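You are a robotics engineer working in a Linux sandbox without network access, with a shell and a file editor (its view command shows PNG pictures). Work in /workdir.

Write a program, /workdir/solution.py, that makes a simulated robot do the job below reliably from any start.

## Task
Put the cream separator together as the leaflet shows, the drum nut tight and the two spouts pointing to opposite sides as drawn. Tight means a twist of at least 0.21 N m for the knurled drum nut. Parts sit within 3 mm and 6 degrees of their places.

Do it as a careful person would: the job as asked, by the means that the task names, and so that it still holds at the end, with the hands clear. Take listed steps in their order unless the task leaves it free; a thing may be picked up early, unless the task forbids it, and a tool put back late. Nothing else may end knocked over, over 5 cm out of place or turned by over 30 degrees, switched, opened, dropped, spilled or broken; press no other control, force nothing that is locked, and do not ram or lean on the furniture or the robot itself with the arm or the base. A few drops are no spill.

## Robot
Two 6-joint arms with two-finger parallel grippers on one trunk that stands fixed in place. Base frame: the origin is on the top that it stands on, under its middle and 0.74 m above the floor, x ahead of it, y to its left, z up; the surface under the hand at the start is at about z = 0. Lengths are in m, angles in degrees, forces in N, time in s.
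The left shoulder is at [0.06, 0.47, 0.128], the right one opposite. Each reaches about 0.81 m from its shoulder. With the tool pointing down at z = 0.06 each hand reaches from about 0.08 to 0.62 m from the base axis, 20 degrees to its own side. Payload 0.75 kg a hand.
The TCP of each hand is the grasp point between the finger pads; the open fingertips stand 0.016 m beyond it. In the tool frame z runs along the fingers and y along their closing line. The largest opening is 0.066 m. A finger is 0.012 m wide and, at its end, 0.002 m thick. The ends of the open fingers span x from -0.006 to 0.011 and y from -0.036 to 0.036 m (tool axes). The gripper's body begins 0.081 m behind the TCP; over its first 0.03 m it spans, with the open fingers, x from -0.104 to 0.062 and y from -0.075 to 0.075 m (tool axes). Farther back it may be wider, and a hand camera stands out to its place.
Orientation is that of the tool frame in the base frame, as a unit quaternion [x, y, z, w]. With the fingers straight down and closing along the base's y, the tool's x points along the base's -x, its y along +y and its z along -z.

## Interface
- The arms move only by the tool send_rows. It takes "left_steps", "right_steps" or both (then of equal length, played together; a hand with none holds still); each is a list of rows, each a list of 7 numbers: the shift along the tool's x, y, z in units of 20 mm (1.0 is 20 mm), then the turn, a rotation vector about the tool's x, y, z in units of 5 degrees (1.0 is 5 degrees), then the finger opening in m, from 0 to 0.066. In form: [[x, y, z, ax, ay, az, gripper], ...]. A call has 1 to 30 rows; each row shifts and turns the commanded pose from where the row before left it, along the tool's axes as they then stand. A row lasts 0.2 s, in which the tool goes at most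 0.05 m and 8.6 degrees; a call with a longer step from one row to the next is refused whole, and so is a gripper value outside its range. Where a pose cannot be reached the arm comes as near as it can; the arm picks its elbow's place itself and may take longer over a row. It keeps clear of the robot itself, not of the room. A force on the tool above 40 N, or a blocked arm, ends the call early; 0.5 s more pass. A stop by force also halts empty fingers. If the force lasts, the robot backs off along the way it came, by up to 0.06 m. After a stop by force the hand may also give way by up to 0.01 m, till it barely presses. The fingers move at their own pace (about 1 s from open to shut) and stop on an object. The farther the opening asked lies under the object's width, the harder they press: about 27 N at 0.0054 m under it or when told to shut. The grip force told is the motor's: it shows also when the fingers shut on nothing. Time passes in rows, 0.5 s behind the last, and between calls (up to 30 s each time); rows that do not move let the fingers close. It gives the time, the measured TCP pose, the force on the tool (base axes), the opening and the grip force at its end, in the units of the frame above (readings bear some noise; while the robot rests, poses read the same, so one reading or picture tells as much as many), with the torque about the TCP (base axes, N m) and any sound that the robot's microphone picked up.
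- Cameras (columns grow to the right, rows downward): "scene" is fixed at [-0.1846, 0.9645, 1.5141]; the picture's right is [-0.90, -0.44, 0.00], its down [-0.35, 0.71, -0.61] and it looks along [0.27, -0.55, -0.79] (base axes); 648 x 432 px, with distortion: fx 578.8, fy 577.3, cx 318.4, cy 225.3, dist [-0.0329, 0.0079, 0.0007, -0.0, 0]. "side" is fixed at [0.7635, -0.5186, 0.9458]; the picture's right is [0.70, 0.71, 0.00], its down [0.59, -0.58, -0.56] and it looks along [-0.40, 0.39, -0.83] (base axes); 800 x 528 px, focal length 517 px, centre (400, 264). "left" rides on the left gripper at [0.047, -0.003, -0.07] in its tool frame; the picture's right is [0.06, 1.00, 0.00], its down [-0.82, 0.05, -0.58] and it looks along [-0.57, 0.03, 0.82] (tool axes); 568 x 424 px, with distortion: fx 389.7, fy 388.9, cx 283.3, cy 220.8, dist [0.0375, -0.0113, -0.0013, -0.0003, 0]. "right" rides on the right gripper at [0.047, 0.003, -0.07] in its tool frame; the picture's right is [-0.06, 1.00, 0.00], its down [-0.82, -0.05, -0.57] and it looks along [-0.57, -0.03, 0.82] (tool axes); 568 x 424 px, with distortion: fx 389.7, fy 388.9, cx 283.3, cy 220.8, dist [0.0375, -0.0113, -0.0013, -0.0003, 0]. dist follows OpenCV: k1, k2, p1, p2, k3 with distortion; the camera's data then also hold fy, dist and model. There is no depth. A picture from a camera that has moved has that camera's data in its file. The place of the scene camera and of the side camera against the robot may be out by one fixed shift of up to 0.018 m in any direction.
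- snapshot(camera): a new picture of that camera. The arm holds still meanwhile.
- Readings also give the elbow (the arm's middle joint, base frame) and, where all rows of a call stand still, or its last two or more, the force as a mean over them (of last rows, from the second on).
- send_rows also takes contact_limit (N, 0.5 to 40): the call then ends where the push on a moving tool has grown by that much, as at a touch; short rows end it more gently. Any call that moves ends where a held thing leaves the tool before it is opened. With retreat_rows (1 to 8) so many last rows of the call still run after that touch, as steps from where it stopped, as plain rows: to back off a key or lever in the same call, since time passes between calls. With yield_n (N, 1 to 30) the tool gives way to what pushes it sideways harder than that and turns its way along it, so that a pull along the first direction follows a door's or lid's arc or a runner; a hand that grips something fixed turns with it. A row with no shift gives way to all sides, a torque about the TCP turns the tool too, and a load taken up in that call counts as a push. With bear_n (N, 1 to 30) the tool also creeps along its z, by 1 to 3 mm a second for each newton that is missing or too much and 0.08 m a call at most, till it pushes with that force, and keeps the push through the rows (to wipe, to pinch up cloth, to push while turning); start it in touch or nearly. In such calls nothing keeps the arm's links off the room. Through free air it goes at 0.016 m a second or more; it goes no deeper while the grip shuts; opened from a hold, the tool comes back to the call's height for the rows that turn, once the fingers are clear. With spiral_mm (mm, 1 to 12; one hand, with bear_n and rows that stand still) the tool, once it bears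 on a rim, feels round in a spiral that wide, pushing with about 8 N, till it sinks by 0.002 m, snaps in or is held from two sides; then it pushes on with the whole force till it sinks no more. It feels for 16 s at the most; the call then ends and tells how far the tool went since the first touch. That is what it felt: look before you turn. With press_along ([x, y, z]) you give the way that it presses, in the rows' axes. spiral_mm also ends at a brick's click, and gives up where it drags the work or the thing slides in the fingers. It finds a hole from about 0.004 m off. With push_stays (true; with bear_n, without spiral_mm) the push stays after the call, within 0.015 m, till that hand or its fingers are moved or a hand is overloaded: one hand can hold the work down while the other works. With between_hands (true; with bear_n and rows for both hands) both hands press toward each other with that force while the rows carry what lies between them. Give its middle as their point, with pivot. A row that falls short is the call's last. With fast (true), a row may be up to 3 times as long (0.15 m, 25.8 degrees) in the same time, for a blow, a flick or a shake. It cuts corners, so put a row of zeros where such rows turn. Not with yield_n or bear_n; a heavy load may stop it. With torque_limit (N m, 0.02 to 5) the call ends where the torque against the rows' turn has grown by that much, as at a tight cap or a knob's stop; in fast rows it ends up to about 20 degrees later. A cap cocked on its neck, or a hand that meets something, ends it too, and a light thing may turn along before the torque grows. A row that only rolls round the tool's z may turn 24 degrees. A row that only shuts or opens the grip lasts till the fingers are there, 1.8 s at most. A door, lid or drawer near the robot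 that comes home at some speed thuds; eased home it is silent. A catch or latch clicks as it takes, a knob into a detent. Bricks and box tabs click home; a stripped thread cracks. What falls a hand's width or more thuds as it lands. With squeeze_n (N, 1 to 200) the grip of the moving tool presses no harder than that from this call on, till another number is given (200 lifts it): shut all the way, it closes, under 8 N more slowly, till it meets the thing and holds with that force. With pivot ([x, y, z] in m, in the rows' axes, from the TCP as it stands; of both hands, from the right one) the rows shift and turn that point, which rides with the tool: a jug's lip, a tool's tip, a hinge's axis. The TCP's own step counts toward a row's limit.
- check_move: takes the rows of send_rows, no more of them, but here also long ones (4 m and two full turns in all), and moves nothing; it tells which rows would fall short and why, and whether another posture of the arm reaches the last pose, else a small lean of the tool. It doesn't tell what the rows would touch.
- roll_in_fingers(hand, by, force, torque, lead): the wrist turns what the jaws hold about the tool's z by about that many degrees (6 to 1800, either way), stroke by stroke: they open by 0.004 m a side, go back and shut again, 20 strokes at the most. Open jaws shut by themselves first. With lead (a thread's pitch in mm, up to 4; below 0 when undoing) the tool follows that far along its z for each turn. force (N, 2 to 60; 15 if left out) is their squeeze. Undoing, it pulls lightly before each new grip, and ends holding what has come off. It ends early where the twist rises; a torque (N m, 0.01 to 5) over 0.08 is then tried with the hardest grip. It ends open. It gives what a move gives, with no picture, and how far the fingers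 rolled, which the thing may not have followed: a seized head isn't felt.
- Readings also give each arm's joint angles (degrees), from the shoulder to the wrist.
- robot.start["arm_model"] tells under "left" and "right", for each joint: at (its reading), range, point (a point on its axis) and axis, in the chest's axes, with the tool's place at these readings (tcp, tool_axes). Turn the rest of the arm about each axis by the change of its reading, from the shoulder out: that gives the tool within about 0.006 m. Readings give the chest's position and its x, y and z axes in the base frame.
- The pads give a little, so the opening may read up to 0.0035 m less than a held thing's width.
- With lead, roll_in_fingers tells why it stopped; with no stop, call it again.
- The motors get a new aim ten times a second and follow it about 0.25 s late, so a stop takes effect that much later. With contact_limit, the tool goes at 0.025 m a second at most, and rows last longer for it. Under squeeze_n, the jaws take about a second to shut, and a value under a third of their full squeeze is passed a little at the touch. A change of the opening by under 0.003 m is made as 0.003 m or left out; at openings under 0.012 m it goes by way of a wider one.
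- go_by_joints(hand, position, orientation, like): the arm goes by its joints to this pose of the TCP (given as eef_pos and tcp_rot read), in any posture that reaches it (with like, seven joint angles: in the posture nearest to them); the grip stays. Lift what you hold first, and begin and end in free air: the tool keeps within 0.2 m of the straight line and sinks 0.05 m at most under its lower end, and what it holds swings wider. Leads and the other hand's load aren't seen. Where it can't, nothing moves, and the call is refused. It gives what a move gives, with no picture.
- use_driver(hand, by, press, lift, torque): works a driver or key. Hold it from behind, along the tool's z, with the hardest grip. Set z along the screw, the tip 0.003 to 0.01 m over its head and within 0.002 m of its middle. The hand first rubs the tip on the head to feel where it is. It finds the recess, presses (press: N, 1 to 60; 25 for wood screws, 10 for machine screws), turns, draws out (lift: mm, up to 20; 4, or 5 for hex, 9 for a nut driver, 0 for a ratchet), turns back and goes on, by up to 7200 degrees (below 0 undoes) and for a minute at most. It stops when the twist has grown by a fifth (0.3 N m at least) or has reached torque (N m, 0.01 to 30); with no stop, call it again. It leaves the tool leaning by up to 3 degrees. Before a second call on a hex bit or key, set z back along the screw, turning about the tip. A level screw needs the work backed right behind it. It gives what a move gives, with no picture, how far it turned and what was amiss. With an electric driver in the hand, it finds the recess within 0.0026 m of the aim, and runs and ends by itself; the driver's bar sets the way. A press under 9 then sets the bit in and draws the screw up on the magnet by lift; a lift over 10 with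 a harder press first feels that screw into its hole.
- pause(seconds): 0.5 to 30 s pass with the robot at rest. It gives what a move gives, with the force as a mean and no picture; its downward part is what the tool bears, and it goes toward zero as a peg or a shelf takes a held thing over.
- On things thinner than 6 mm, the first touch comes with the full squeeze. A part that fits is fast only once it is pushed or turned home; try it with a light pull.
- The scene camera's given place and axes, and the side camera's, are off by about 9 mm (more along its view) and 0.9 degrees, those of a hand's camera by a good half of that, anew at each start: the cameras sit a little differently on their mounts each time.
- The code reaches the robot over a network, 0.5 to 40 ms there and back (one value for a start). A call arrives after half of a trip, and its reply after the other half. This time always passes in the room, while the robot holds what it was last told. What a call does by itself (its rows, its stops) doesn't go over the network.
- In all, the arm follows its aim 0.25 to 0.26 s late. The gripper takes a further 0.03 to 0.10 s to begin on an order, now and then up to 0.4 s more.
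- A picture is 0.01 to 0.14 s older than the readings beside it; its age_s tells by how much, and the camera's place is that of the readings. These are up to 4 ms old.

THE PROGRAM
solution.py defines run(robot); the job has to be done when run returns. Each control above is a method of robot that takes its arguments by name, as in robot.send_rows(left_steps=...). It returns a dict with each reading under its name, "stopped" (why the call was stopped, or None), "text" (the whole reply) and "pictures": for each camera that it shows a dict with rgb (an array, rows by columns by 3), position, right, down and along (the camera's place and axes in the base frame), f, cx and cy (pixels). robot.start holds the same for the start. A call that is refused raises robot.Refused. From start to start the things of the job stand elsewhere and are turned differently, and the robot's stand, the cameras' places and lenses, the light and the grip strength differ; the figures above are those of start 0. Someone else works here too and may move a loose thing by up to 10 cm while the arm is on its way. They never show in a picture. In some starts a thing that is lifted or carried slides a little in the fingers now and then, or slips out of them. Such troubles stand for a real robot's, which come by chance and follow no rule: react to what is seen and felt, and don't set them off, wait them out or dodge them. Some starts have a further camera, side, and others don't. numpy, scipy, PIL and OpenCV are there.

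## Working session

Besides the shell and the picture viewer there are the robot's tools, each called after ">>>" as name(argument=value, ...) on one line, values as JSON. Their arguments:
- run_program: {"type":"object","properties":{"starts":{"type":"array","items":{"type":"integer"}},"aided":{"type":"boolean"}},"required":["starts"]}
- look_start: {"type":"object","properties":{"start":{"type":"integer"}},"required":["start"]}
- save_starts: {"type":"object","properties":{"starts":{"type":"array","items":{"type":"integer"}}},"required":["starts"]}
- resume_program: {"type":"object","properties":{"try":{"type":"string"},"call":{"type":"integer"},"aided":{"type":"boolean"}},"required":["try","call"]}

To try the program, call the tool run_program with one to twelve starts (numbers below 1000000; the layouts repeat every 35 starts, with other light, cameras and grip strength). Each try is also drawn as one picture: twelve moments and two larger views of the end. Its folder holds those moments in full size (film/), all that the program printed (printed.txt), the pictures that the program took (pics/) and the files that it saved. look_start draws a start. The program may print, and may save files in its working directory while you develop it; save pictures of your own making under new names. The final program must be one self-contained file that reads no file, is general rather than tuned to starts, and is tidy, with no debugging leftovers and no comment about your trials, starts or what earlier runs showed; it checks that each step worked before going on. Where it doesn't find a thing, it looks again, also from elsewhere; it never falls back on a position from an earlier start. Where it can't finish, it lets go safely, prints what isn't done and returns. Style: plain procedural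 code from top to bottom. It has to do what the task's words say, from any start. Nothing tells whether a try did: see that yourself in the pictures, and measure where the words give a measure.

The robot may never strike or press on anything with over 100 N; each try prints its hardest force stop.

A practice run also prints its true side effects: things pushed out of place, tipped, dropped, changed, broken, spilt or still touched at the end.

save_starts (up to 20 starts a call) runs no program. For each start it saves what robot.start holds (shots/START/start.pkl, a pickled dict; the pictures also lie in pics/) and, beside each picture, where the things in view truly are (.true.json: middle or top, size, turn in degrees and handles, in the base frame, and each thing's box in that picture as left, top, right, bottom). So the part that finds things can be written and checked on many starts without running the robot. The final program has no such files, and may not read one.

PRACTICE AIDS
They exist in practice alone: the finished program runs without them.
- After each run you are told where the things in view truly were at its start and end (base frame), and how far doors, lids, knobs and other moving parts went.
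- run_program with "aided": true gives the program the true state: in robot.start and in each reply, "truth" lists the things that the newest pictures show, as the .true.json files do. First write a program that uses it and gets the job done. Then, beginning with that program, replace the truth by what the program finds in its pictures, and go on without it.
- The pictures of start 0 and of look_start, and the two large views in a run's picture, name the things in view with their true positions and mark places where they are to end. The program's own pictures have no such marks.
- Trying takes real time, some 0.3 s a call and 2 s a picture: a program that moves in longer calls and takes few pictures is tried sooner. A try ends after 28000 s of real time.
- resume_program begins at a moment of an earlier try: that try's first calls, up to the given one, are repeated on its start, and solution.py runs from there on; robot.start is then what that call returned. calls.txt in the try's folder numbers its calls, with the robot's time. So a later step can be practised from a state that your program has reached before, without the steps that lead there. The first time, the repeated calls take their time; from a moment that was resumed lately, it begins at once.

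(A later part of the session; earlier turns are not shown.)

```bash
cd /workdir && ls -la . src dev runs | head -120 && wc -l src/*.py dev/*.py
```

```text
.:
total 60
drwxr-xr-x  8 agent agent  4096 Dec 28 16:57 .
drwxr-xr-x 22 root  root   4096 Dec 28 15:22 ..
drwxr-xr-x  3 agent agent  4096 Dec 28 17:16 dev
drwxr-xr-x  2 agent agent  4096 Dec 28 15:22 pics
drwxr-xr-x 19 agent agent  4096 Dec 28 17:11 runs
drwxr-xr-x 37 agent agent  4096 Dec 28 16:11 shots
-rw-r--r--  1 agent agent 28253 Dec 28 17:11 solution.py
drwxr-xr-x  2 agent agent  4096 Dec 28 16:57 src
drwxr-xr-x  3 agent agent  4096 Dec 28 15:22 start0

dev:
total 292
drwxr-xr-x 3 agent agent  4096 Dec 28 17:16 .
drwxr-xr-x 8 agent agent  4096 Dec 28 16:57 ..
-rw-r--r-- 1 agent agent  1934 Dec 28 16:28 acc.py
-rw-r--r-- 1 agent agent  4944 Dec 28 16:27 cal0.py
-rw-r--r-- 1 agent agent   771 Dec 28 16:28 crop.py
-rw-r--r-- 1 agent agent  1423 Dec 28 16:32 dyn0.py
-rw-r--r-- 1 agent agent  1532 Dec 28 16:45 dyn1.py
-rw-r--r-- 1 agent agent  1010 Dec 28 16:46 dyn2.py
-rw-r--r-- 1 agent agent  2257 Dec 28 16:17 exp1.py
-rw-r--r-- 1 agent agent  2154 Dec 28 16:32 exp2.py
-rw-r--r-- 1 agent agent  2776 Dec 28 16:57 exp3.py
-rw-r--r-- 1 agent agent  1311 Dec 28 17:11 exp4.py
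-rw-r--r-- 1 agent agent  3976 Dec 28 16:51 fing.py
-rw-r--r-- 1 agent agent 78779 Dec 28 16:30 geo.pkl
-rw-r--r-- 1 agent agent  7571 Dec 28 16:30 geo.py
-rw-r--r-- 1 agent agent  1266 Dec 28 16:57 harness.py
-rw-r--r-- 1 agent agent  1360 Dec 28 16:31 kerr.py
-rw-r--r-- 1 agent agent  2054 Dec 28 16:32 kin.py
-rw-r--r-- 1 agent agent   820 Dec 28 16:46 lay.py
-rw-r--r-- 1 agent agent  1071 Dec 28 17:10 logs.py
-rw-r--r-- 1 agent agent   897 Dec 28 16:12 mont.py
-rw-r--r-- 1 agent agent  1089 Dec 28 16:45 plot.py
-rw-r--r-- 1 agent agent  2142 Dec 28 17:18 quant.py
-rw-r--r-- 1 agent agent  1366 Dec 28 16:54 rect.py
-rw-r--r-- 1 agent agent 99732 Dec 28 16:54 truth.pkl
drwxr-xr-x 2 agent agent  4096 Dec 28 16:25 v
-rw-r--r-- 1 agent agent  3026 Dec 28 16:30 vis0.py
-rw-r--r-- 1 agent agent   679 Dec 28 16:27 x0.pkl

runs:
total 76
drwxr-xr-x 19 agent agent 4096 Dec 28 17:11 .
drwxr-xr-x  8 agent agent 4096 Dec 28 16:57 ..
drwxr-xr-x  3 agent agent 4096 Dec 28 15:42 002_start1
drwxr-xr-x  4 agent agent 4096 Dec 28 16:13 004_start0
drwxr-xr-x  4 agent agent 4096 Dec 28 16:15 005_start0
drwxr-xr-x  4 agent agent 4096 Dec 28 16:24 006_start0
drwxr-xr-x  4 agent agent 4096 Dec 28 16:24 006_start105
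drwxr-xr-x  4 agent agent 4096 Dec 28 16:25 006_start35
drwxr-xr-x  4 agent agent 4096 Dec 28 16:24 006_start70
drwxr-xr-x  4 agent agent 4096 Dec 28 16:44 007_start0
drwxr-xr-x  4 agent agent 4096 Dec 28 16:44 007_start1
drwxr-xr-x  4 agent agent 4096 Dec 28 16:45 007_start2
drwxr-xr-x  4 agent agent 4096 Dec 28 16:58 008_start0
drwxr-xr-x  4 agent agent 4096 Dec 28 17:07 008_start13
drwxr-xr-x  4 agent agent 4096 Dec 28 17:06 008_start16
drwxr-xr-x  4 agent agent 4096 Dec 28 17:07 008_start18
drwxr-xr-x  4 agent agent 4096 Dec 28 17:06 008_start25
drwxr-xr-x  4 agent agent 4096 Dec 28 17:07 008_start30
drwxr-xr-x  4 agent agent 4096 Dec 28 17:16 009_start1

src:
total 40
drwxr-xr-x 2 agent agent  4096 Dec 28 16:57 .
drwxr-xr-x 8 agent agent  4096 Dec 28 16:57 ..
-rw-r--r-- 1 agent agent  5498 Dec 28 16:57 10_head.py
-rw-r--r-- 1 agent agent  3586 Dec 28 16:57 20_shapes.py
-rw-r--r-- 1 agent agent 11131 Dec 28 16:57 30_vision.py
-rw-r--r-- 1 agent agent  5461 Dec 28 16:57 40_motion.py
  157 src/10_head.py
   64 src/20_shapes.py
  212 src/30_vision.py
  118 src/40_motion.py
   23 dev/acc.py
   82 dev/cal0.py
    9 dev/crop.py
   24 dev/dyn0.py
   24 dev/dyn1.py
   20 dev/dyn2.py
   41 dev/exp1.py
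   34 dev/exp2.py
   41 dev/exp3.py
   25 dev/exp4.py
   60 dev/fing.py
  105 dev/geo.py
   27 dev/harness.py
   21 dev/kerr.py
   39 dev/kin.py
   14 dev/lay.py
   19 dev/logs.py
   15 dev/mont.py
   13 dev/plot.py
   38 dev/quant.py
   14 dev/rect.py
   52 dev/vis0.py
 1291 total
```

```bash
cd /workdir && cat src/10_head.py src/20_shapes.py
```

```text
"""Puts the cream separator together.

All parts are found and measured by fitting their outlines in the pictures of the hand cameras.
The same fits calibrate the arms. Lengths are in mm and angles in radians unless a name or a
comment says otherwise; a pose is a 4 x 4 matrix.
"""
from types import SimpleNamespace as Record

import cv2
import numpy as np
from scipy.spatial.transform import Rotation

DEG = np.pi / 180
X, Y, Z = np.eye(3)
HANDS = ("left", "right")


# ---------------------------------------------------------------------------------------------
# Poses and kinematics

SHOULDER = {"left": np.array([60.0, 470.0, 128.0]), "right": np.array([60.0, -470.0, 128.0])}
JOINT_SIGNS = {"left": np.array([-1, 1, 1, -1, 1, -1]), "right": np.ones(6)}
UPPER_ARM = np.array([60.0, 0.0, 300.0])
FOREARM = 300.0
WRIST_TO_TOOL = 199.7
JOINT_RANGE = np.array([[-170, -100, 16, -165, 12, -170], [170, 67, 172, 165, 123, 170]]) * DEG


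def frame(position=(0, 0, 0), rotation=np.eye(3)):
    pose = np.eye(4)
    pose[:3, :3], pose[:3, 3] = rotation, position
    return pose


def turn(vector):
    """The rotation matrix of a rotation vector."""
    return cv2.Rodrigues(np.array(vector, float))[0]


def turn_between(start, end):
    """The rotation vector, in outer axes, that takes one pose's axes to another's."""
    return Rotation.from_matrix(end[:3, :3] @ start[:3, :3].T).as_rotvec()


def moved(pose, shift=(0, 0, 0), spin=(0, 0, 0)):
    """The pose shifted, and turned about its own origin, both in outer axes."""
    return frame(pose[:3, 3] + shift, turn(spin) @ pose[:3, :3])


def carry(pose, points):
    return points @ pose[:3, :3].T + pose[:3, 3]


def local(pose, points):
    return (points - pose[:3, 3]) @ pose[:3, :3]


def invert(pose):
    return np.linalg.inv(pose)


def length(vectors):
    return np.linalg.norm(vectors, axis=-1)


def unit(vectors):
    return vectors / np.maximum(length(vectors), 1e-12)[..., None]


def wrap(angle):
    return (angle + np.pi) % (2 * np.pi) - np.pi


def yaw_of(pose):
    return np.arctan2(pose[1, 0] - pose[0, 1], pose[0, 0] + pose[1, 1])


def lean_of(pose):
    return np.arccos(np.clip(pose[2, 2], -1, 1))


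def pointing(yaw, tilt):
    """Tool axes with a level closing line and the fingers tilted from straight down toward yaw."""
    return turn(yaw * Z) @ turn((np.pi - tilt) * Y)


def grid(*axes):
    return np.stack(np.meshgrid(*axes, indexing="ij"), -1).reshape(-1, len(axes)).astype(float)


def span(half, step):
    count = int(round(half / step))
    return np.arange(-count, count + 1) * step


def chain(hand, q):
    """The tool's pose at these joint angles, each joint's axis, and a point on each axis."""
    waist = turn(q[0] * Z)
    upper = waist @ turn(q[1] * Y)
    fore = upper @ turn(q[2] * Y)
    rolled = fore @ turn(q[3] * Z)
    tool = rolled @ turn(q[4] * Y) @ turn(q[5] * Z)
    shoulder = SHOULDER[hand]
    elbow = shoulder + upper @ UPPER_ARM
    wrist = elbow + FOREARM * fore[:, 2]
    axes = np.array([Z, waist[:, 1], waist[:, 1], fore[:, 2], rolled[:, 1], tool[:, 2]])
    points = np.array([shoulder, shoulder, elbow, wrist, wrist, wrist])
    return frame(wrist + WRIST_TO_TOOL * tool[:, 2], tool), axes, points


def unchain(hand, pose):
    """The joint angles for a tool pose, elbow up; None where the arm is too short."""
    wrist = pose[:3, 3] - WRIST_TO_TOOL * pose[:3, 2] - SHOULDER[hand]
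    upper, crook = length(UPPER_ARM), np.arctan2(UPPER_ARM[0], UPPER_ARM[2])
    cosine = (wrist @ wrist - upper ** 2 - FOREARM ** 2) / (2 * upper * FOREARM)
    if abs(cosine) > 1:
        return None
    bend = np.arccos(cosine)
    waist = np.arctan2(wrist[1], wrist[0])
    rise = (np.arctan2(length(wrist[:2]), wrist[2])
            - np.arctan2(FOREARM * np.sin(bend), upper + FOREARM * cosine))
    rest = (turn(waist * Z) @ turn((rise + bend) * Y)).T @ pose[:3, :3]
    return np.array([waist, rise - crook, bend + crook, np.arctan2(rest[1, 2], rest[0, 2]),
                     np.arccos(np.clip(rest[2, 2], -1, 1)), np.arctan2(rest[2, 1], -rest[2, 0])])


def tool_pose(arm, q=None):
    """Where the tool truly is, by the arm's calibration."""
    return arm.stand @ chain(arm.hand, arm.read + arm.offsets if q is None else q)[0]


def joints_for(arm, pose):
    """The true joint angles that put the tool at this pose; None if they are out of range."""
    q = unchain(arm.hand, invert(arm.stand) @ pose)
    return q if q is not None and joint_room(arm, q) > 0 else None


def joint_room(arm, q):
    """How far the nearest joint is from the end of its range."""
    read = q - arm.offsets
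    return min((read - JOINT_RANGE[0]).min(), (JOINT_RANGE[1] - read).min(), q[2] - 26 * DEG)


def read_pose(reading, hand):
    return frame(1000 * np.array(reading[hand + "_eef_pos"]),
                 Rotation.from_quat(reading[hand + "_tcp_rot"]).as_matrix())


def read_joints(reading, hand):
    """The joint readings, made finer with the help of the pose reading."""
    q = np.array(reading[hand + "_joint angles"])[[0, 1, 3, 4, 5, 6]] * DEG * JOINT_SIGNS[hand]
    pose, axes, points = chain(hand, q)
    told = read_pose(reading, hand)
    rows = np.vstack([np.cross(axes, pose[:3, 3] - points).T, axes.T * 900, np.eye(6) * 1200])
    gaps = np.r_[told[:3, 3] - pose[:3, 3], turn_between(pose, told) * 900, np.zeros(6)]
    return q + np.linalg.lstsq(rows * np.r_[[10] * 3, [1] * 9][:, None],
                               gaps * np.r_[[10] * 3, [1] * 9], rcond=None)[0]


# ---------------------------------------------------------------------------------------------
# Shapes: a profile (radius, height) that is turned about the z axis, plus straight edges

def shape(colour, profile=(), faint=(), edges=(), rest=0.0):
    """faint: profile corners that make no edge in a picture; rest: height where it is laid out."""
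    profile = np.array(profile, float).reshape(-1, 2)
    edges = np.array(edges, float).reshape(-1, 2, 3)
    ends = edges.reshape(-1, 3)
    radius = np.r_[profile[:, 0], length(ends[:, :2])].max()
    height = np.r_[profile[:, 1], ends[:, 2]].max()
    return Record(colour=colour, profile=profile, faint=faint, edges=edges, rest=rest,
                  radius=radius, height=height)


def polyline(*corners):
    return list(zip(corners, corners[1:]))


def mirrored(edges):
    return edges + [[(x, -y, z) for x, y, z in edge] for edge in edges]


def channel(height):
    """The upper edges of a spout's channel, which runs along x."""
    return mirrored([[(53, y, height), (115, y, height - 9)] for y in (6, 9)])


def finger_corners(opening):
    """The outline of the finger on the tool's +y side, as its hand's camera sees it."""
    corners = np.array([[15.0, 15.1, -15], [8.8, 1.55, 16.1], [8.8, 0.05, 16.1], [-1.0, -0.1, 15.9],
                        [-17.85, 4.6, -30]])
    return corners + Y * opening / 2


SHAPES = {
    "base": shape("red", [(71.9, 0), (71.9, 5.6), (70, 8), (62, 8), (53, 64.8), (46.5, 64.9),
                          (46.6, 69.9), (43.5, 73.2), (41.8, 72), (42, 64.8), (14.1, 65),
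                          (14.1, 66.9), (0, 66.9)]),
    "bottom": shape("white", [(15, 0), (15, 15), (32, 15), (32.1, 21.2), (26, 21.2), (26, 24.1),
                              (7, 24.1), (7, 87), (5.9, 88.6), (5.6, 99), (5, 100), (0, 100)]),
    "seal": shape("black", [(30, 1), (30, 3), (26, 3), (26, 1), (30, 1.01)], rest=16),
    "distributor": shape("white", [(25, 0), (25.1, 1.9), (13.4, 15.5), (10, 15.4), (10.1, 53),
                                   (9.5, 54), (7.1, 54), (7.2, 0)]),
    "disc": shape("white", [(25.5, 0), (25.5, 1.5), (13.8, 15), (10.4, 15), (10.4, 13.5), (24, 0.1)],
                  rest=21),
    "top disc": shape("brass", [(25.4, 0), (25.4, 1.2), (13.7, 14.3), (13.8, 23), (10.35, 23),
                                (10.4, 14), (24, 0.1)], rest=21),
    "hood": shape("white", [(31.1, 0), (31.1, 37), (18, 52), (18.1, 62), (7.2, 62), (7.2, 58)]),
    "nut": shape("brass", [(16, 0), (16, 14), (6, 14), (6, 0)]),
    "skim spout": shape("blue", [(51, 0), (51, 60), (46.8, 60), (46.6, 65.3), (45.1, 67), (43.2, 67),
                                 (43.4, 55.6), (46.6, 55), (46.6, 39), (35.8, 38.6), (35.9, 35.6)]),
    "cream spout": shape("yellow", [(51, 0), (51, 46), (46.8, 46), (46.6, 51.4), (45.1, 53),
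                                    (43.2, 53), (43.4, 41.4), (46.6, 41), (47, 23.8), (36, 21.4),
                                    (36.5, 19)]),
    "chamber": shape("white", [(51, 0), (51, 38), (46.8, 38), (47, 12.2), (24.3, 12.2), (24.4, 19.6),
                               (21.5, 19.6), (22, 12), (0, 12)]),
    "float": shape("orange", [(20, 0), (20.1, 9.8), (7.8, 9.7), (8, 23), (0, 23)]),
    "bowl": shape("white", [(46.5, 0), (46.5, 8), (86.5, 40), (87, 72), (83.3, 72), (84, 38),
                            (48.5, 9.5), (11.3, 10), (11.2, 27), (6, 27), (6, 10)]),
    "tap": shape("black", [(5.1, 0), (5.1, 59), (11, 59.4), (11, 80), (9.6, 81.4), (0, 81.4)]),
    "holder": shape("white", [(26, 0), (26, 5.5), (11, 7), (11, 27.7), (6, 27.7), (6, 5)]),
}
```

```bash
cd /workdir && cat src/30_vision.py src/40_motion.py
```

```text
# ---------------------------------------------------------------------------------------------
# Fitting shapes in pictures

def make_view(picture):
    rgb = picture["rgb"]
    told = frame(1000 * np.array(picture["position"]), Rotation.from_matrix(
        np.array([picture["right"], picture["down"], picture["along"]]).T).as_matrix())
    return Record(rgb=rgb, told=told, pose=told, directions=None,
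                  image=cv2.GaussianBlur(np.sqrt(rgb.astype(np.float32) + 4) * 8, (0, 0), 0.6),
                  focal=np.array([picture["f"], picture.get("fy", picture["f"])]),
                  centre=np.array([picture["cx"], picture["cy"]]),
                  lens=np.array(picture.get("dist", np.zeros(5))),
                  size=np.array(rgb.shape[1::-1]), covered=np.zeros(rgb.shape[:2], np.uint8))


def project(view, points):
    seen = local(view.pose, points)
    depth = np.maximum(seen[..., 2], 1.0)
    x, y = np.clip(seen[..., 0] / depth, -9, 9), np.clip(seen[..., 1] / depth, -9, 9)
    k1, k2, p1, p2, k3 = view.lens
    r2 = np.minimum(x * x + y * y, 1.5)
    gain = 1 + r2 * (k1 + r2 * (k2 + r2 * k3))
    return view.centre + view.focal * np.stack([x * gain + 2 * p1 * x * y + p2 * (r2 + 2 * x * x),
                                                y * gain + 2 * p2 * x * y + p1 * (r2 + 2 * y * y)], -1)


def pixel_motion(view, points):
    """For each point, the 2 x 3 matrix that tells how its pixel moves when it does."""
    seen = local(view.pose, points)
    slope = seen[:, :2] / seen[:, 2:]
    axes = view.pose[:3, :3].T
    return (axes[:2] - slope[:, :, None] * axes[2]) * (view.focal / seen[:, 2:])[:, :, None]


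def pixels_on_level(view, pixels, height):
    """Where the rays of these pixels meet a level plane."""
    rays = np.c_[(pixels - view.centre) / view.focal, np.ones(len(pixels))] @ view.pose[:3, :3].T
    eye = view.pose[:3, 3]
    return eye + rays * ((height - eye[2]) / np.minimum(rays[:, 2], -1e-3))[:, None]


def in_sight(view, pixels, border=4):
    inside = ((pixels > border) & (pixels < view.size - 1 - border)).all(-1)
    column, row = pixels[inside].astype(int).T
    inside[inside] = view.covered[row, column] == 0
    return inside


def hidden_by(profile, points, eye):
    """Which points a turned profile hides from the eye; all in the profile's own frame."""
    rays = unit(eye - points)
    rays[np.abs(rays[:, 2]) < 1e-4, 2] = 1e-4
    (r, z), (dr, dz) = profile[:-1].T, np.diff(profile, axis=0).T
    t0, t1 = (z - points[:, 2:]) / rays[:, 2:], dz / rays[:, 2:]
    x0, y0 = points[:, :1] + t0 * rays[:, :1], points[:, 1:2] + t0 * rays[:, 1:2]
    x1, y1 = t1 * rays[:, :1], t1 * rays[:, 1:2]
    a, b, c = x1 * x1 + y1 * y1 - dr * dr + 1e-30, x0 * x1 + y0 * y1 - r * dr, x0 * x0 + y0 * y0 - r * r
    square = b * b - a * c
    root = np.sqrt(np.maximum(square, 0))
    hit = np.zeros(square.shape, bool)
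    for s in ((root - b) / a, (-root - b) / a):
        hit |= (square > 0) & (s >= 0) & (s <= 1) & (t0 + s * t1 > 0.5)
    return hit.any(1)


def outline(form, eye, spacing):
    """Points on the edges that a shape shows to the eye, and their tangents, in its own frame."""
    points, tangents = [], []
    reach, bearing = max(length(eye[:2]), 1e-6), np.arctan2(eye[1], eye[0])
    for index, (r, z) in enumerate(form.profile):
        if r > 0 and index not in form.faint:
            count = int(np.clip(2 * np.pi * r / spacing, 10, 120))
            angles = bearing + (np.arange(count) + 0.5) * 2 * np.pi / count
            cos, sin = np.cos(angles), np.sin(angles)
            points.append(np.stack([r * cos, r * sin, np.full(count, z)], 1))
            tangents.append(np.stack([-sin, cos, np.zeros(count)], 1))
    lines = list(form.edges)
    for (r0, z0), (r1, z1) in zip(form.profile, form.profile[1:]):
        if z1 - z0 > 2.5:
            cosine = (r0 + (r1 - r0) * (eye[2] - z0) / (z1 - z0)) / reach
            for angle in bearing + np.array([-1, 1]) * np.arccos(cosine) if abs(cosine) < 1 else ():
                side = np.array([np.cos(angle), np.sin(angle), 0])
                lines.append((r0 * side + z0 * Z, r1 * side + z1 * Z))
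    for start, end in lines:
        along, ray = end - start, unit(eye - start)
        count = int(np.clip(length(along - ray * (along @ ray)) / spacing, 1, 60))
        points.append(start + along * ((np.arange(count) + 0.5) / count)[:, None])
        tangents.append(np.tile(unit(along), (count, 1)))
    points, tangents = np.vstack(points), np.vstack(tangents)
    shown = ~hidden_by(form.profile, points, eye) if len(form.profile) else slice(None)
    return points[shown], tangents[shown]


def unhidden(points, eye, others):
    """Which points no other thing hides from the eye."""
    shown = np.ones(len(points), bool)
    rays = eye - points
    for other in others:
        form = other.shape
        offset = carry(other.pose, Z * form.height / 2) - points
        along = np.clip((offset * rays).sum(1) / (rays * rays).sum(1), 0, 1)
        near = shown & (length(offset - along[:, None] * rays) < np.hypot(form.radius, form.height / 2))
        if near.any() and len(form.profile):
            shown[near] = ~hidden_by(form.profile, local(other.pose, points[near]), local(other.pose, eye))
    return shown


def visible_edges(view, form, pose, others=(), pixel_step=3.0):
    """Edge points of a shape that the picture should show, their normals in the picture, and the
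    share of its outline that they make up."""
    eye = view.pose[:3, 3]
    spacing = pixel_step * length(carry(pose, Z * form.height / 2) - eye) / view.focal[0]
    points, tangents = outline(form, local(pose, eye), spacing)
    total = max(len(points), 1)
    points, tangents = carry(pose, points), tangents @ pose[:3, :3].T
    keep = in_sight(view, project(view, points)) & (local(view.pose, points)[:, 2] > 10)
    keep[keep] = unhidden(points[keep], eye, others)
    points, tangents = points[keep], tangents[keep]
    along = unit(project(view, points + 0.1 * tangents) - project(view, points))
    return points, along[:, ::-1] * [1, -1], len(points) / total


def direction_maps(view):
    """For each of twelve directions, how clearly each pixel lies on an edge across it."""
    if view.directions is None:
        gx, gy = cv2.Sobel(view.image, -1, 1, 0, scale=0.125), cv2.Sobel(view.image, -1, 0, 1, scale=0.125)
        xx, xy, yy = (cv2.transform(product, np.ones((1, 3))) for product in (gx * gx, gx * gy, gy * gy))
        power = xx + yy
        strength = power / (power + 0.5 * cv2.GaussianBlur(power, (0, 0), 2.5) + 2) * (view.covered == 0)
        angle = (np.arctan2(2 * xy, xx - yy) * (128 / np.pi)).round().astype(int).astype(np.uint8)
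        maps = []
        for index in range(12):
            table = (255 * np.cos(np.pi * (np.arange(256) / 256 - index / 12)) ** 8).astype(np.float32)
            maps.append(cv2.GaussianBlur(strength * cv2.LUT(angle, table), (0, 0), 1.1).astype(np.uint8))
        view.directions = np.stack(maps)
    return view.directions


def edge_scores(view, points, normals, shifts):
    """For each shift of the points, how well they lie on edges of the picture (0 to 1)."""
    maps = direction_maps(view)
    layers = np.round(np.arctan2(normals[:, 1], normals[:, 0]) * 12 / np.pi).astype(np.int32) % 12
    start, motion = project(view, points) + 0.5, pixel_motion(view, points)
    column, row = (np.clip((shifts @ motion[:, k].T + start[:, k]).astype(np.int32), 0, view.size[k] - 1)
                   for k in (0, 1))
    return maps.ravel()[(layers * view.size[1] + row) * view.size[0] + column].mean(1) / 255


def best_pose(view, form, poses, shifts, others=()):
    """The best of these poses, each tried with all these shifts, and its score."""
    best, top = poses[0], 0.0
    for pose in poses:
        points, normals, _ = visible_edges(view, form, pose, others, 6.0)
        if len(points) >= 10:
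            every = len(points) // 100 + 1
            scores = edge_scores(view, points[::every], normals[::every], shifts)
            if scores.max() > top:
                best, top = moved(pose, shifts[scores.argmax()]), scores.max()
    return best, top


def sight_shifts(view, pose, across, along):
    """A grid of shifts across and along the line of sight, about a pixel and a half apart."""
    ray = pose[:3, 3] - view.pose[:3, 3]
    step = max(1.5 * length(ray) / view.focal[0], across / 14)
    side = unit(np.cross(ray, view.pose[:3, 1]))
    axes = np.array([side, np.cross(unit(ray), side), unit(ray)])
    return grid(span(across, step), span(across, step), span(along, 4 * step)) @ axes


def find_edges(view, pixels, normals, width):
    """For each pixel, the offset along its normal to the most likely edge, and that edge's strength."""
    offsets = span(np.ceil(2.5 * width) + 1, 0.5)
    line = pixels[:, None] + offsets[:, None] * normals[:, None]
    beside = (normals[:, ::-1] * [1, -1])[:, None]
    colours = sum(cv2.remap(view.image, (line + k * beside).astype(np.float32), None, cv2.INTER_LINEAR,
                            borderMode=cv2.BORDER_REPLICATE) for k in (-1, 0, 1)) / 3
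    change = length(colours[:, 2:] - colours[:, :-2])
    before, middle, after = change[:, :-2], change[:, 1:-1], change[:, 2:]
    offsets = offsets[2:-2]
    merit = ((middle >= after) & (middle > before)) * np.sqrt(middle) * np.exp(-0.5 * (offsets / width) ** 2)
    pick = np.arange(len(pixels)), merit.argmax(1)
    a, b, c = before[pick], middle[pick], after[pick]
    fine = np.clip(0.25 * (a - c) / np.minimum(a - 2 * b + c, -1e-6), -0.5, 0.5)
    return offsets[pick[1]] + fine, b * (merit[pick] > 0)


def fit_pose(view, form, pose, others=(), slack=(3.0, 2 * DEG), widths=(2.0, 1.5, 1.0, 1.0)):
    """Draws a shape's pose onto the picture's edges. Gives None if too little of it is in sight."""
    start = pose
    stiffness = np.diag(np.repeat(1 / np.square(slack), 3))
    for index, width in enumerate(widths):
        if index % 2 == 0:
            points, normals, share = visible_edges(view, form, pose, others)
            if len(points) < 20:
                return None
            own = local(pose, points)
        points = carry(pose, own)
        offsets, strength = find_edges(view, project(view, points), normals, width)
        weights = 2 * np.clip((strength - 2) / 8, 0, 1) / (1 + (offsets / (0.7 * width)) ** 2) ** 2
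        shift = np.einsum("ni,nij->nj", normals, pixel_motion(view, points))
        rows = np.c_[shift, np.cross(points - pose[:3, 3], shift)]
        information, pull = rows.T @ (rows * weights[:, None]), rows.T @ (weights * offsets)
        back = np.r_[start[:3, 3] - pose[:3, 3], turn_between(pose, start)]
        step = np.linalg.solve(information + stiffness, pull + stiffness @ back)
        pose = moved(pose, step[:3], step[3:])
    rest = np.linalg.solve(information + stiffness / 30, pull - information @ step)
    return Record(pose=pose, unbiased=moved(pose, rest[:3], rest[3:]), information=information,
                  share=share, count=len(points),
                  quality=np.mean((np.abs(offsets - rows @ step) < 0.8) & (strength > 3)))


# ---------------------------------------------------------------------------------------------
# Moving the soft arms

WIDE = 66.0
SAG = np.array([0, -0.22, -0.11, -1.0, -0.7, 0]) * DEG        # per N m of weight on the joint
FRICTION = np.array([0.17, 0.49, 0.82, 0.16, 0.33, 0.23]) * DEG
FRICTION_PER_LOAD = np.array([0, 0.1, -0.09, 0, 0, 0]) * DEG
ROW_SHIFT, ROW_TURN = 48.0, 8.3 * DEG


def make_arm(hand):
    return Record(hand=hand, offsets=np.zeros(6), stand=np.eye(4), told_mount=None, mount=None,
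                  errors=np.zeros(17), read=None, width=WIDE, force=None, command=None,
                  trail=np.zeros((2, 6)), opening=WIDE, held=None, hold=None)


def take_reading(w, reading):
    for hand, arm in w.arms.items():
        arm.read = read_joints(reading, hand)
        arm.width = 1000 * reading[hand + "_gripper_width"]
        arm.force = np.array(reading[hand + "_force"])
    return reading


def trailing(arm, q):
    """How far each joint's aim has to be ahead of the joint to move it backward and forward."""
    pose, axes, points = chain(arm.hand, q)
    shoulder, elbow, wrist = points[1:4]
    centres = np.array([(shoulder + elbow) / 2, (elbow + wrist) / 2, wrist + 80 * pose[:3, 2]])
    masses = np.array([0.8, 0.7, 0.8]) * (np.arange(3) >= np.array([[3], [0], [1], [2], [2], [3]]))
    levers = np.einsum("jm,jmk->jk", masses, centres - points[:, None]) / 1000
    load = (np.cross(levers, -9.81 * Z) * axes).sum(1)
    friction = FRICTION + FRICTION_PER_LOAD * np.abs(load)
    return SAG * load + np.array([-friction, friction]) + arm.trail


def aim_at(w, arm, pose):
    """Goes to a pose, as the arm reads it, close by. After that the arm's aim is known."""
    take_reading(w, w.robot.go_by_joints(
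        hand=arm.hand, position=(pose[:3, 3] / 1000).tolist(),
        orientation=Rotation.from_matrix(pose[:3, :3]).as_quat().tolist()))
    arm.command = pose


def send_poses(w, arm, poses, **options):
    """Sends the arm's aim through these poses. Tells why it was stopped, if it was."""
    rows = []
    for pose in poses:
        shift, spin = pose[:3, 3] - arm.command[:3, 3], turn_between(arm.command, pose)
        count = int(max(length(shift) / ROW_SHIFT, length(spin) / ROW_TURN)) + 1
        for _ in range(count):
            axes = arm.command[:3, :3]
            rows.append(np.r_[shift @ axes / 20 / count, spin @ axes / (5 * DEG) / count,
                              arm.opening / 1000].tolist())
            arm.command = moved(arm.command, shift / count, spin / count)
    for first in range(0, len(rows), 30):
        reading = w.robot.send_rows(**{arm.hand + "_steps": rows[first:first + 30]}, **options)
        if take_reading(w, reading)["stopped"]:
            return reading["stopped"]
    return None


def drive(w, arm, path, free=True, **options):
    """Takes the arm through these true joint angles, aiming ahead by what each joint trails.
    In free air it learns from where the arm ends. Tells why it was stopped, if it was."""
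    before, anchor, side, aims = arm.read, arm.read, np.zeros(6), []
    for q in path:
        goal = q - arm.offsets
        going = np.abs(goal - anchor) > 0.012 * DEG
        side, anchor = np.where(going, np.sign(goal - anchor), side), np.where(going, goal, anchor)
        back, forth = trailing(arm, goal)
        aims.append(goal + (forth + back) / 2 + side * (forth - back) / 2)
    stopped = send_poses(w, arm, [chain(arm.hand, aim)[0] for aim in aims + aims[-1:]], **options)
    if free and not stopped:
        miss = (goal - arm.read) * np.abs(side)
        far = np.abs(goal - before).max() > 3 * DEG
        arm.trail += 0.8 * miss * np.where([side < 0, side > 0], 1.0, 0.5 if far else 0.0)
    return stopped


def eased(count):
    """Shares of a way for so many rows, with a soft start and end."""
    speeds = np.minimum(np.minimum(np.arange(count) + 0.7, np.arange(count)[::-1] + 0.35), 2)
    return np.cumsum(speeds) / speeds.sum()


def joint_path(arm, start, end, pace=34.0):
    """Joint angles from start to end, moving all joints evenly."""
    poses = [tool_pose(arm, start + (end - start) * share) for share in np.linspace(0, 1, 5)]
    far = sum(max(length(b[:3, 3] - a[:3, 3]) / pace, length(turn_between(a, b)) / (7 * DEG))
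              for a, b in zip(poses, poses[1:]))
    return [start + (end - start) * share for share in eased(int(far + 2.5))]


def straight_path(arm, start, end, pace):
    """Joint angles along the straight line between two tool poses; None if it is out of reach."""
    shift, spin = end[:3, 3] - start[:3, 3], turn_between(start, end)
    far = max(length(shift) / pace, length(spin) / (7 * DEG))
    path = [unchain(arm.hand, invert(arm.stand) @ moved(start, shift * share, spin * share))
            for share in eased(int(far + 2.2))]
    return None if any(q is None for q in path) else path


def glide(w, arm, pose, pace=15.0, free=True, **options):
    """Moves the tool straight to a pose."""
    return drive(w, arm, straight_path(arm, tool_pose(arm), pose, pace), free, **options)


def settle(w, arm, pose, tolerance=0.3, tries=4):
    """Corrects what is left after a move, until the tool is at the pose."""
    for _ in range(tries):
        now = tool_pose(arm)
        miss = (pose[:3, 3] - now[:3, 3]) * [1, 1, 0.6]
        if length(miss) < tolerance and length(turn_between(now, pose)) < 1.2 * tolerance * DEG:
            return
        glide(w, arm, pose, 5.0)
```

```bash
cd /workdir && cat dev/harness.py dev/logs.py dev/exp3.py dev/exp4.py dev/fing.py
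```

```text
# ===== practice harness (not part of the final program) =====
import pickle as _pickle, time as _time, traceback as _tb, os as _os
np.set_printoptions(precision=2, suppress=True, linewidth=200)
class _Logged:
    def __init__(s, robot, n=0):
        s._r = robot; s.start = robot.start; s.Refused = robot.Refused; s.n = n; s.t = robot.start.get('t', 0)
        s.log = [dict(n=n, name='start', args={}, r=s._strip(robot.start))]
    def _strip(s, r):
        r = dict(r); r['pictures'] = {k: {a: b for a, b in v.items() if a != 'rgb'} for k, v in (r.get('pictures') or {}).items()}; return r
    def __getattr__(s, name):
        f = getattr(s._r, name)
        def call(**k):
            s.n += 1
            try: r = f(**k)
            except Exception as e:
                s.log.append(dict(n=s.n, name=name, args=k, r=None, err=str(e))); raise
            s.t = r.get('t', s.t); s.log.append(dict(n=s.n, name=name, args=k, r=s._strip(r))); return r
        return call
    def save(s): _pickle.dump(s.log, open('log.pkl', 'wb'))
_run = run
def run(robot):
    robot = _Logged(robot)
    try: _run(robot)
    except Exception: print(_tb.format_exc()[-900:])
    finally: robot.save(); print('calls', robot.n, 't', robot.t, 'cpu', round(_time.process_time()))
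import sys; sys.path.insert(0,'/workdir'); sys.path.insert(0,'/workdir/dev')
import glob,pickle
exec(''.join(open(f).read() for f in sorted(glob.glob('/workdir/src/*.py'))))
np.set_printoptions(precision=2,suppress=True,linewidth=220)
def trace(f):
    L=pickle.load(open(f+'/log.pkl','rb')); cmd={}; out=[]
    for l in L:
        a=l['args']
        if l['r'] is None: continue
        if l['name']=='go_by_joints':
            h=a['hand']; cmd[h]=frame(np.array(a['position'])*1000,Rotation.from_quat(a['orientation']).as_matrix()); out.append(dict(n=l['n'],h=h,aims=[unchain(h,cmd[h])],q=read_joints(l['r'],h),r=l['r'],args=a))
        if l['name']=='send_rows':
            for h in HANDS:
                if h+'_steps' in a:
                    aims=[]
                    for r in a[h+'_steps']:
                        cmd[h]=cmd.get(h,read_pose(L[0]['r'],h))@frame(np.array(r[:3])*20,turn(np.array(r[3:6])*5*DEG)); aims.append(unchain(h,cmd[h]))
                    out.append(dict(n=l['n'],h=h,aims=aims,q=read_joints(l['r'],h),r=l['r'],args=a))
    return out

SURVEY = {"left": [(5, 260, 250, -10), (-5, 440, 240, 0), (-30, 470, 230, 0), (-52, 480, 220, 0), (-75, 440, 230, -8), (-80, 270, 240, -15), (-40, 260, 250, -15)],
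          "right": [(-35, 260, 250, -10), (-15, 440, 240, 0), (10, 470, 240, 0), (32, 480, 230, 0), (52, 480, 220, 0), (75, 440, 230, -8), (85, 210, 230, -22), (48, 260, 250, -15), (10, 260, 250, -15)]}
def polar(arm, az, r, z, tilt, yaw=0):
    return frame(SHOULDER[arm.hand] * [1, 1, 0] + turn(az * DEG * Z) @ [r, 0, z], pointing((az + yaw) * DEG, tilt * DEG))
def run(robot):
    w = Record(robot=robot, arms={h: make_arm(h) for h in HANDS})
    take_reading(w, robot.start)
    def swing(arm, pose):
        q = joints_for(arm, pose)
        if q is None: print('unreachable', pose[:3, 3]); return False
        s = drive(w, arm, joint_path(arm, arm.read + arm.offsets, q))
        if s: print('stopped', s)
        return True
    for arm in w.arms.values():
        aim_at(w, arm, moved(read_pose(robot.start, arm.hand), 10 * Z))
    for h in ('right', 'left'):
        arm = w.arms[h]; az = arm.read[0] / DEG
        swing(arm, polar(arm, az, 260, 260, 0)); swing(arm, polar(arm, 0, 260, 260, 0))
    for h in HANDS:
        arm = w.arms[h]; s = -1 if h == 'left' else 1
        for i, v in enumerate(SURVEY[h]):
            if swing(arm, polar(arm, *v)): robot.snapshot(camera=h)
            if abs(v[0]) == 52:
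                for yaw, tilt, d in ((50, 5, 250), (-50, 5, 250), (0, 22, 230)):
                    R = pointing((52 * s + yaw) * DEG, tilt * DEG)
                    c = np.array([410, -10, 40]) - d * R @ unit(np.array([-0.42, 0, 0.9]))
                    if swing(arm, frame(c - R @ [47, 0, -70], R)): robot.snapshot(camera=h)
                pose = frame([410, -10, 200], pointing(52 * s * DEG, 25 * DEG)); swing(arm, pose)
                for d in ([0, 0, -10], [1, -1, -3], [0, 0, -4], [0, 0, -15], [-1, 0.5, 0], [0, 0, -4], [0, 0, 12], [0, 0, -10]):
                    pose = moved(pose, d); out = []
                    for k in range(4):
                        glide(w, arm, pose, 5.0); now = tool_pose(arm)
                        out.append(np.r_[now[:3, 3] - pose[:3, 3], length(turn_between(pose, now)) / DEG])
                    open('settle.txt', 'a').write(f'{h} {d} ' + ' '.join(map(str, out)) + '\n')
        swing(arm, polar(arm, 0, 260, 260, 0))
    if abs(robot.start['left_eef_pos'][0] - 0.2916) < 0.001:
        L, Rr = w.arms['left'], w.arms['right']; L.opening = 30
        swing(L, frame([285, 86, 220], pointing(-60 * DEG, 0))); swing(L, frame([285, 86, 150], pointing(-22 * DEG, 0)))
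        swing(Rr, polar(Rr, 68, 380, 230, 45)); robot.snapshot(camera='right')
        swing(L, frame([285, 86, 150], pointing(68 * DEG, 0))); robot.snapshot(camera='right')

def run(robot):
    w = Record(robot=robot, arms={h: make_arm(h) for h in HANDS}); take_reading(w, robot.start)
    L, R = w.arms['left'], w.arms['right']
    aim_at(w, L, frame([330, 250, 250], pointing(-35 * DEG, 10 * DEG))); aim_at(w, R, frame([450, -250, 230], pointing(30 * DEG, 15 * DEG)))
    qc = {h: unchain(h, w.arms[h].command) for h in HANDS}
    def go(dq, n=1, still=0, **kw):
        st = {}
        for h in HANDS:
            a = w.arms[h]; st[h + '_steps'] = []
            for i in range(n):
                qc[h] = qc[h] + np.array(dq) * DEG; p = chain(h, qc[h])[0]; d = invert(a.command) @ p; a.command = p
                st[h + '_steps'].append(np.r_[d[:3, 3] / 20, Rotation.from_matrix(d[:3, :3]).as_rotvec() / 5 / DEG, .066].round(9).tolist())
            st[h + '_steps'] += [[0, 0, 0, 0, 0, 0, .066]] * still
        robot.send_rows(**st, **kw)
    u = np.array([1, 1, 1, 1, -1, 1.])
    go(-u, 3); go(u * .5, 8)
    for i in range(8): go(0 * u)
    for i in range(3): robot.pause(seconds=1)
    for i in range(20): go(.03 * u)
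    for i in range(12): go(.3 * u)
    for i in range(8): go(-.1 * u, 10)
    for i in range(10): go(-.3 * u, 1, contact_limit=35)
    for i in range(10): go(.4 * u, 1, 3)
    for i in range(12): go([0, (-1.5, 1.5)[i % 2], 0, 0, 0, 0], 1 if i < 6 else 2)
import sys; sys.path.insert(0,'dev')
from cal0 import *
from vis0 import *
from mont import mont
NOM={'left':(np.array([47.4,-3.1,-70.5]),Rot.from_rotvec(rad([-28.04,-26.41,83.6])).as_matrix()),'right':(np.array([47.4,2.7,-70.3]),Rot.from_rotvec(rad([-26.85,-28.53,90.18])).as_matrix())}
# model mm: A(x,y,z) B(x,y,z) Cy D(x,y) E(x,y)
m0=np.array([7,-.6,16,-3,-.6,16,.7,-12,1.5,14,14.])
def verts(m,g,s):
    V=np.array([[m[9],m[10],-15],[m[0],m[6],m[2]],m[0:3],m[3:6],[m[7],m[8],-30]]); V[:,1]=s*(V[:,1]+g/2); return V
def pts(m,g):
    P=[];T=[]
    for s in(1,-1):
        V=verts(m,g,s)
        for k,n in((0,30),(1,1),(2,8),(3,30)):
            if g<10 and k>0: continue
            t=((np.arange(n)+.5)/n*.9+.05)[:,None]; P.append(V[k]+(V[k+1]-V[k])*t); T.append(np.tile(V[k+1]-V[k],(n,1)))
    return np.vstack(P),np.vstack(T)
def uvof(v,P,x):
    c,R=NOM[v['h']]; R=Rot.from_rotvec(rad(x[3:])).as_matrix()@R
    return proj(v['pic'],(P-c-x[:3])@R)
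V=[]
for k in(35,0,70,105):
    for s in load(f'runs/006_start{k}/log.pkl')[38:43]: V.append(dict(h='left',pic=s['pic'],g=s['r']['left_gripper_width']*1000,id=(k%1000+1000,'left')))
for k in range(1,35):
    r=pickle.load(open(f'shots/{k}/start.pkl','rb'))
    for h in('left','right'): V.append(dict(h=h,pic=r['pictures'][h],g=66,id=(k,h)))
for v in V: v['im']=prep(v['pic']['rgb'])
X={v['id']:np.zeros(6) for v in V}
# manual start on the first set
v=V[0]; ob=[(0,-1,2,90+222/5,175+44/5),(0,-1,3,90+253/5,175+207/5),(0,1,2,370+136/5,175+114/5),(0,1,3,370+95/5,175+272/5),(2,-1,2,160+238/5,175+64/5),(2,-1,3,160+250/5,175+225/5),(2,1,2,300+135/5,175+99/5),(2,1,3,300+112/5,175+255/5)]
ln=[(0,-1,0,0,232),(0,-1,3,57,424),(0,1,0,567,291),(0,1,3,443,424),(2,-1,0,0,290),(2,-1,3,142,424),(2,1,0,567,338),(2,1,3,358,424)]
def res(z):
    m,x=z[:11],z[11:]; r=[uvof(V[i],verts(m,V[i]['g'],s)[k],x)-(u-.4,w-.4) for i,s,k,u,w in ob]; q=[]
    for i,s,k,u,w in ln:
        W=verts(m,V[i]['g'],s); W=W[[k,k+1]] if k==3 else W[[1,0]]; U=uvof(V[i],W[0]+(W[1]-W[0])*np.linspace(0,1.3,200)[:,None],x); j=min(np.linalg.norm(U-(u,w),axis=1).argmin(),198); d=U[j+1]-U[j]; q.append((d[0]*(w-U[j,1])-d[1]*(u-U[j,0]))/np.hypot(*d))
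    return np.r_[np.ravel(r),q,(m-m0)/[.3,2,.1,3,2,1,2,10,10,10,10],x/[9,9,9,.3,.3,.5]]
o=least_squares(res,np.r_[m0,np.zeros(6)]); m=o.x[:11]; print(o.x,o.fun[:24])
def meas(v,m,x,sig):
    P,T=pts(m,v['g']); uv=uvof(v,P,x); t=uvof(v,P+T*1e-3,x)-uv; t/=np.linalg.norm(t,axis=1,keepdims=True); n=t[:,::-1]*[1,-1]
    ok=(uv[:,0]>6)&(uv[:,0]<561)&(uv[:,1]<417); off,st=edges(v['im'],uv,n,sig); return P,uv,n,off,st*ok,ok
for v in V:
    if v['g']>60:
        P,T=pts(m,v['g']); x=np.zeros(6); M=edge_maps(v['im'],1.5)
        for rng,st in((16,1.),(1.5,.25)):
            _,uv,n,_,_,ok=meas(v,m,x,1); g=np.arange(-rng,rng+.01,st); D=np.stack(np.meshgrid(g,g,g),-1).reshape(-1,3)
            c,R=NOM[v['h']]; Pk=P[ok][::2]; U=proj(v['pic'],(Pk-c-x[:3]-D[:,None])@R); nk=n[ok][::2]
            sc=score(M,U,nk); x[:3]+=D[sc.argmax()]
        X[v['id']]=x
ids=list(X)
for sig in(3,2,2,1.5,1,1,1):
    N=11+6*len(ids); H=np.zeros((N,N)); g=np.zeros(N); rs=[]
    for v in V:
        x=X[v['id']]; P,uv,n,off,st,ok=meas(v,m,x,sig); w=np.clip((st-2)/8,0,1)/(1+(off/sig/.7)**2)**2
        J=np.stack([((uvof(v,pts(m+e[:11]*1e-3,v['g'])[0],x+e[11:]*1e-3)-uv)*n).sum(1)*1e3 for e in np.eye(17)],1); ix=np.r_[:11,11+6*ids.index(v['id'])+np.arange(6)]
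        H[np.ix_(ix,ix)]+=J.T@(J*w[:,None]); g[ix]+=J.T@(w*off); rs.append(np.median(abs(off[ok]))); v['q']=(abs(off[ok])<.7).mean()
    pw=1/np.r_[[9]*11,[5,5,5,.5,.5,.5]*len(ids)]**2; d=np.linalg.solve(H+np.diag(pw),g+pw*np.r_[m0-m,-np.ravel([X[i] for i in ids])]); m=m+d[:11]
    for k,i in enumerate(ids): X[i]=X[i]+d[11+6*k:17+6*k]
    print(sig,np.median(rs),m)
A=np.array([X[i] for i in ids]); print(A.mean(0),A.std(0),abs(A).max(0)); print(np.sort([v['q'] for v in V])); print(A[:4])
for h in('left','right'): print(np.mean([X[i] for i in ids if i[1]==h],0))
```

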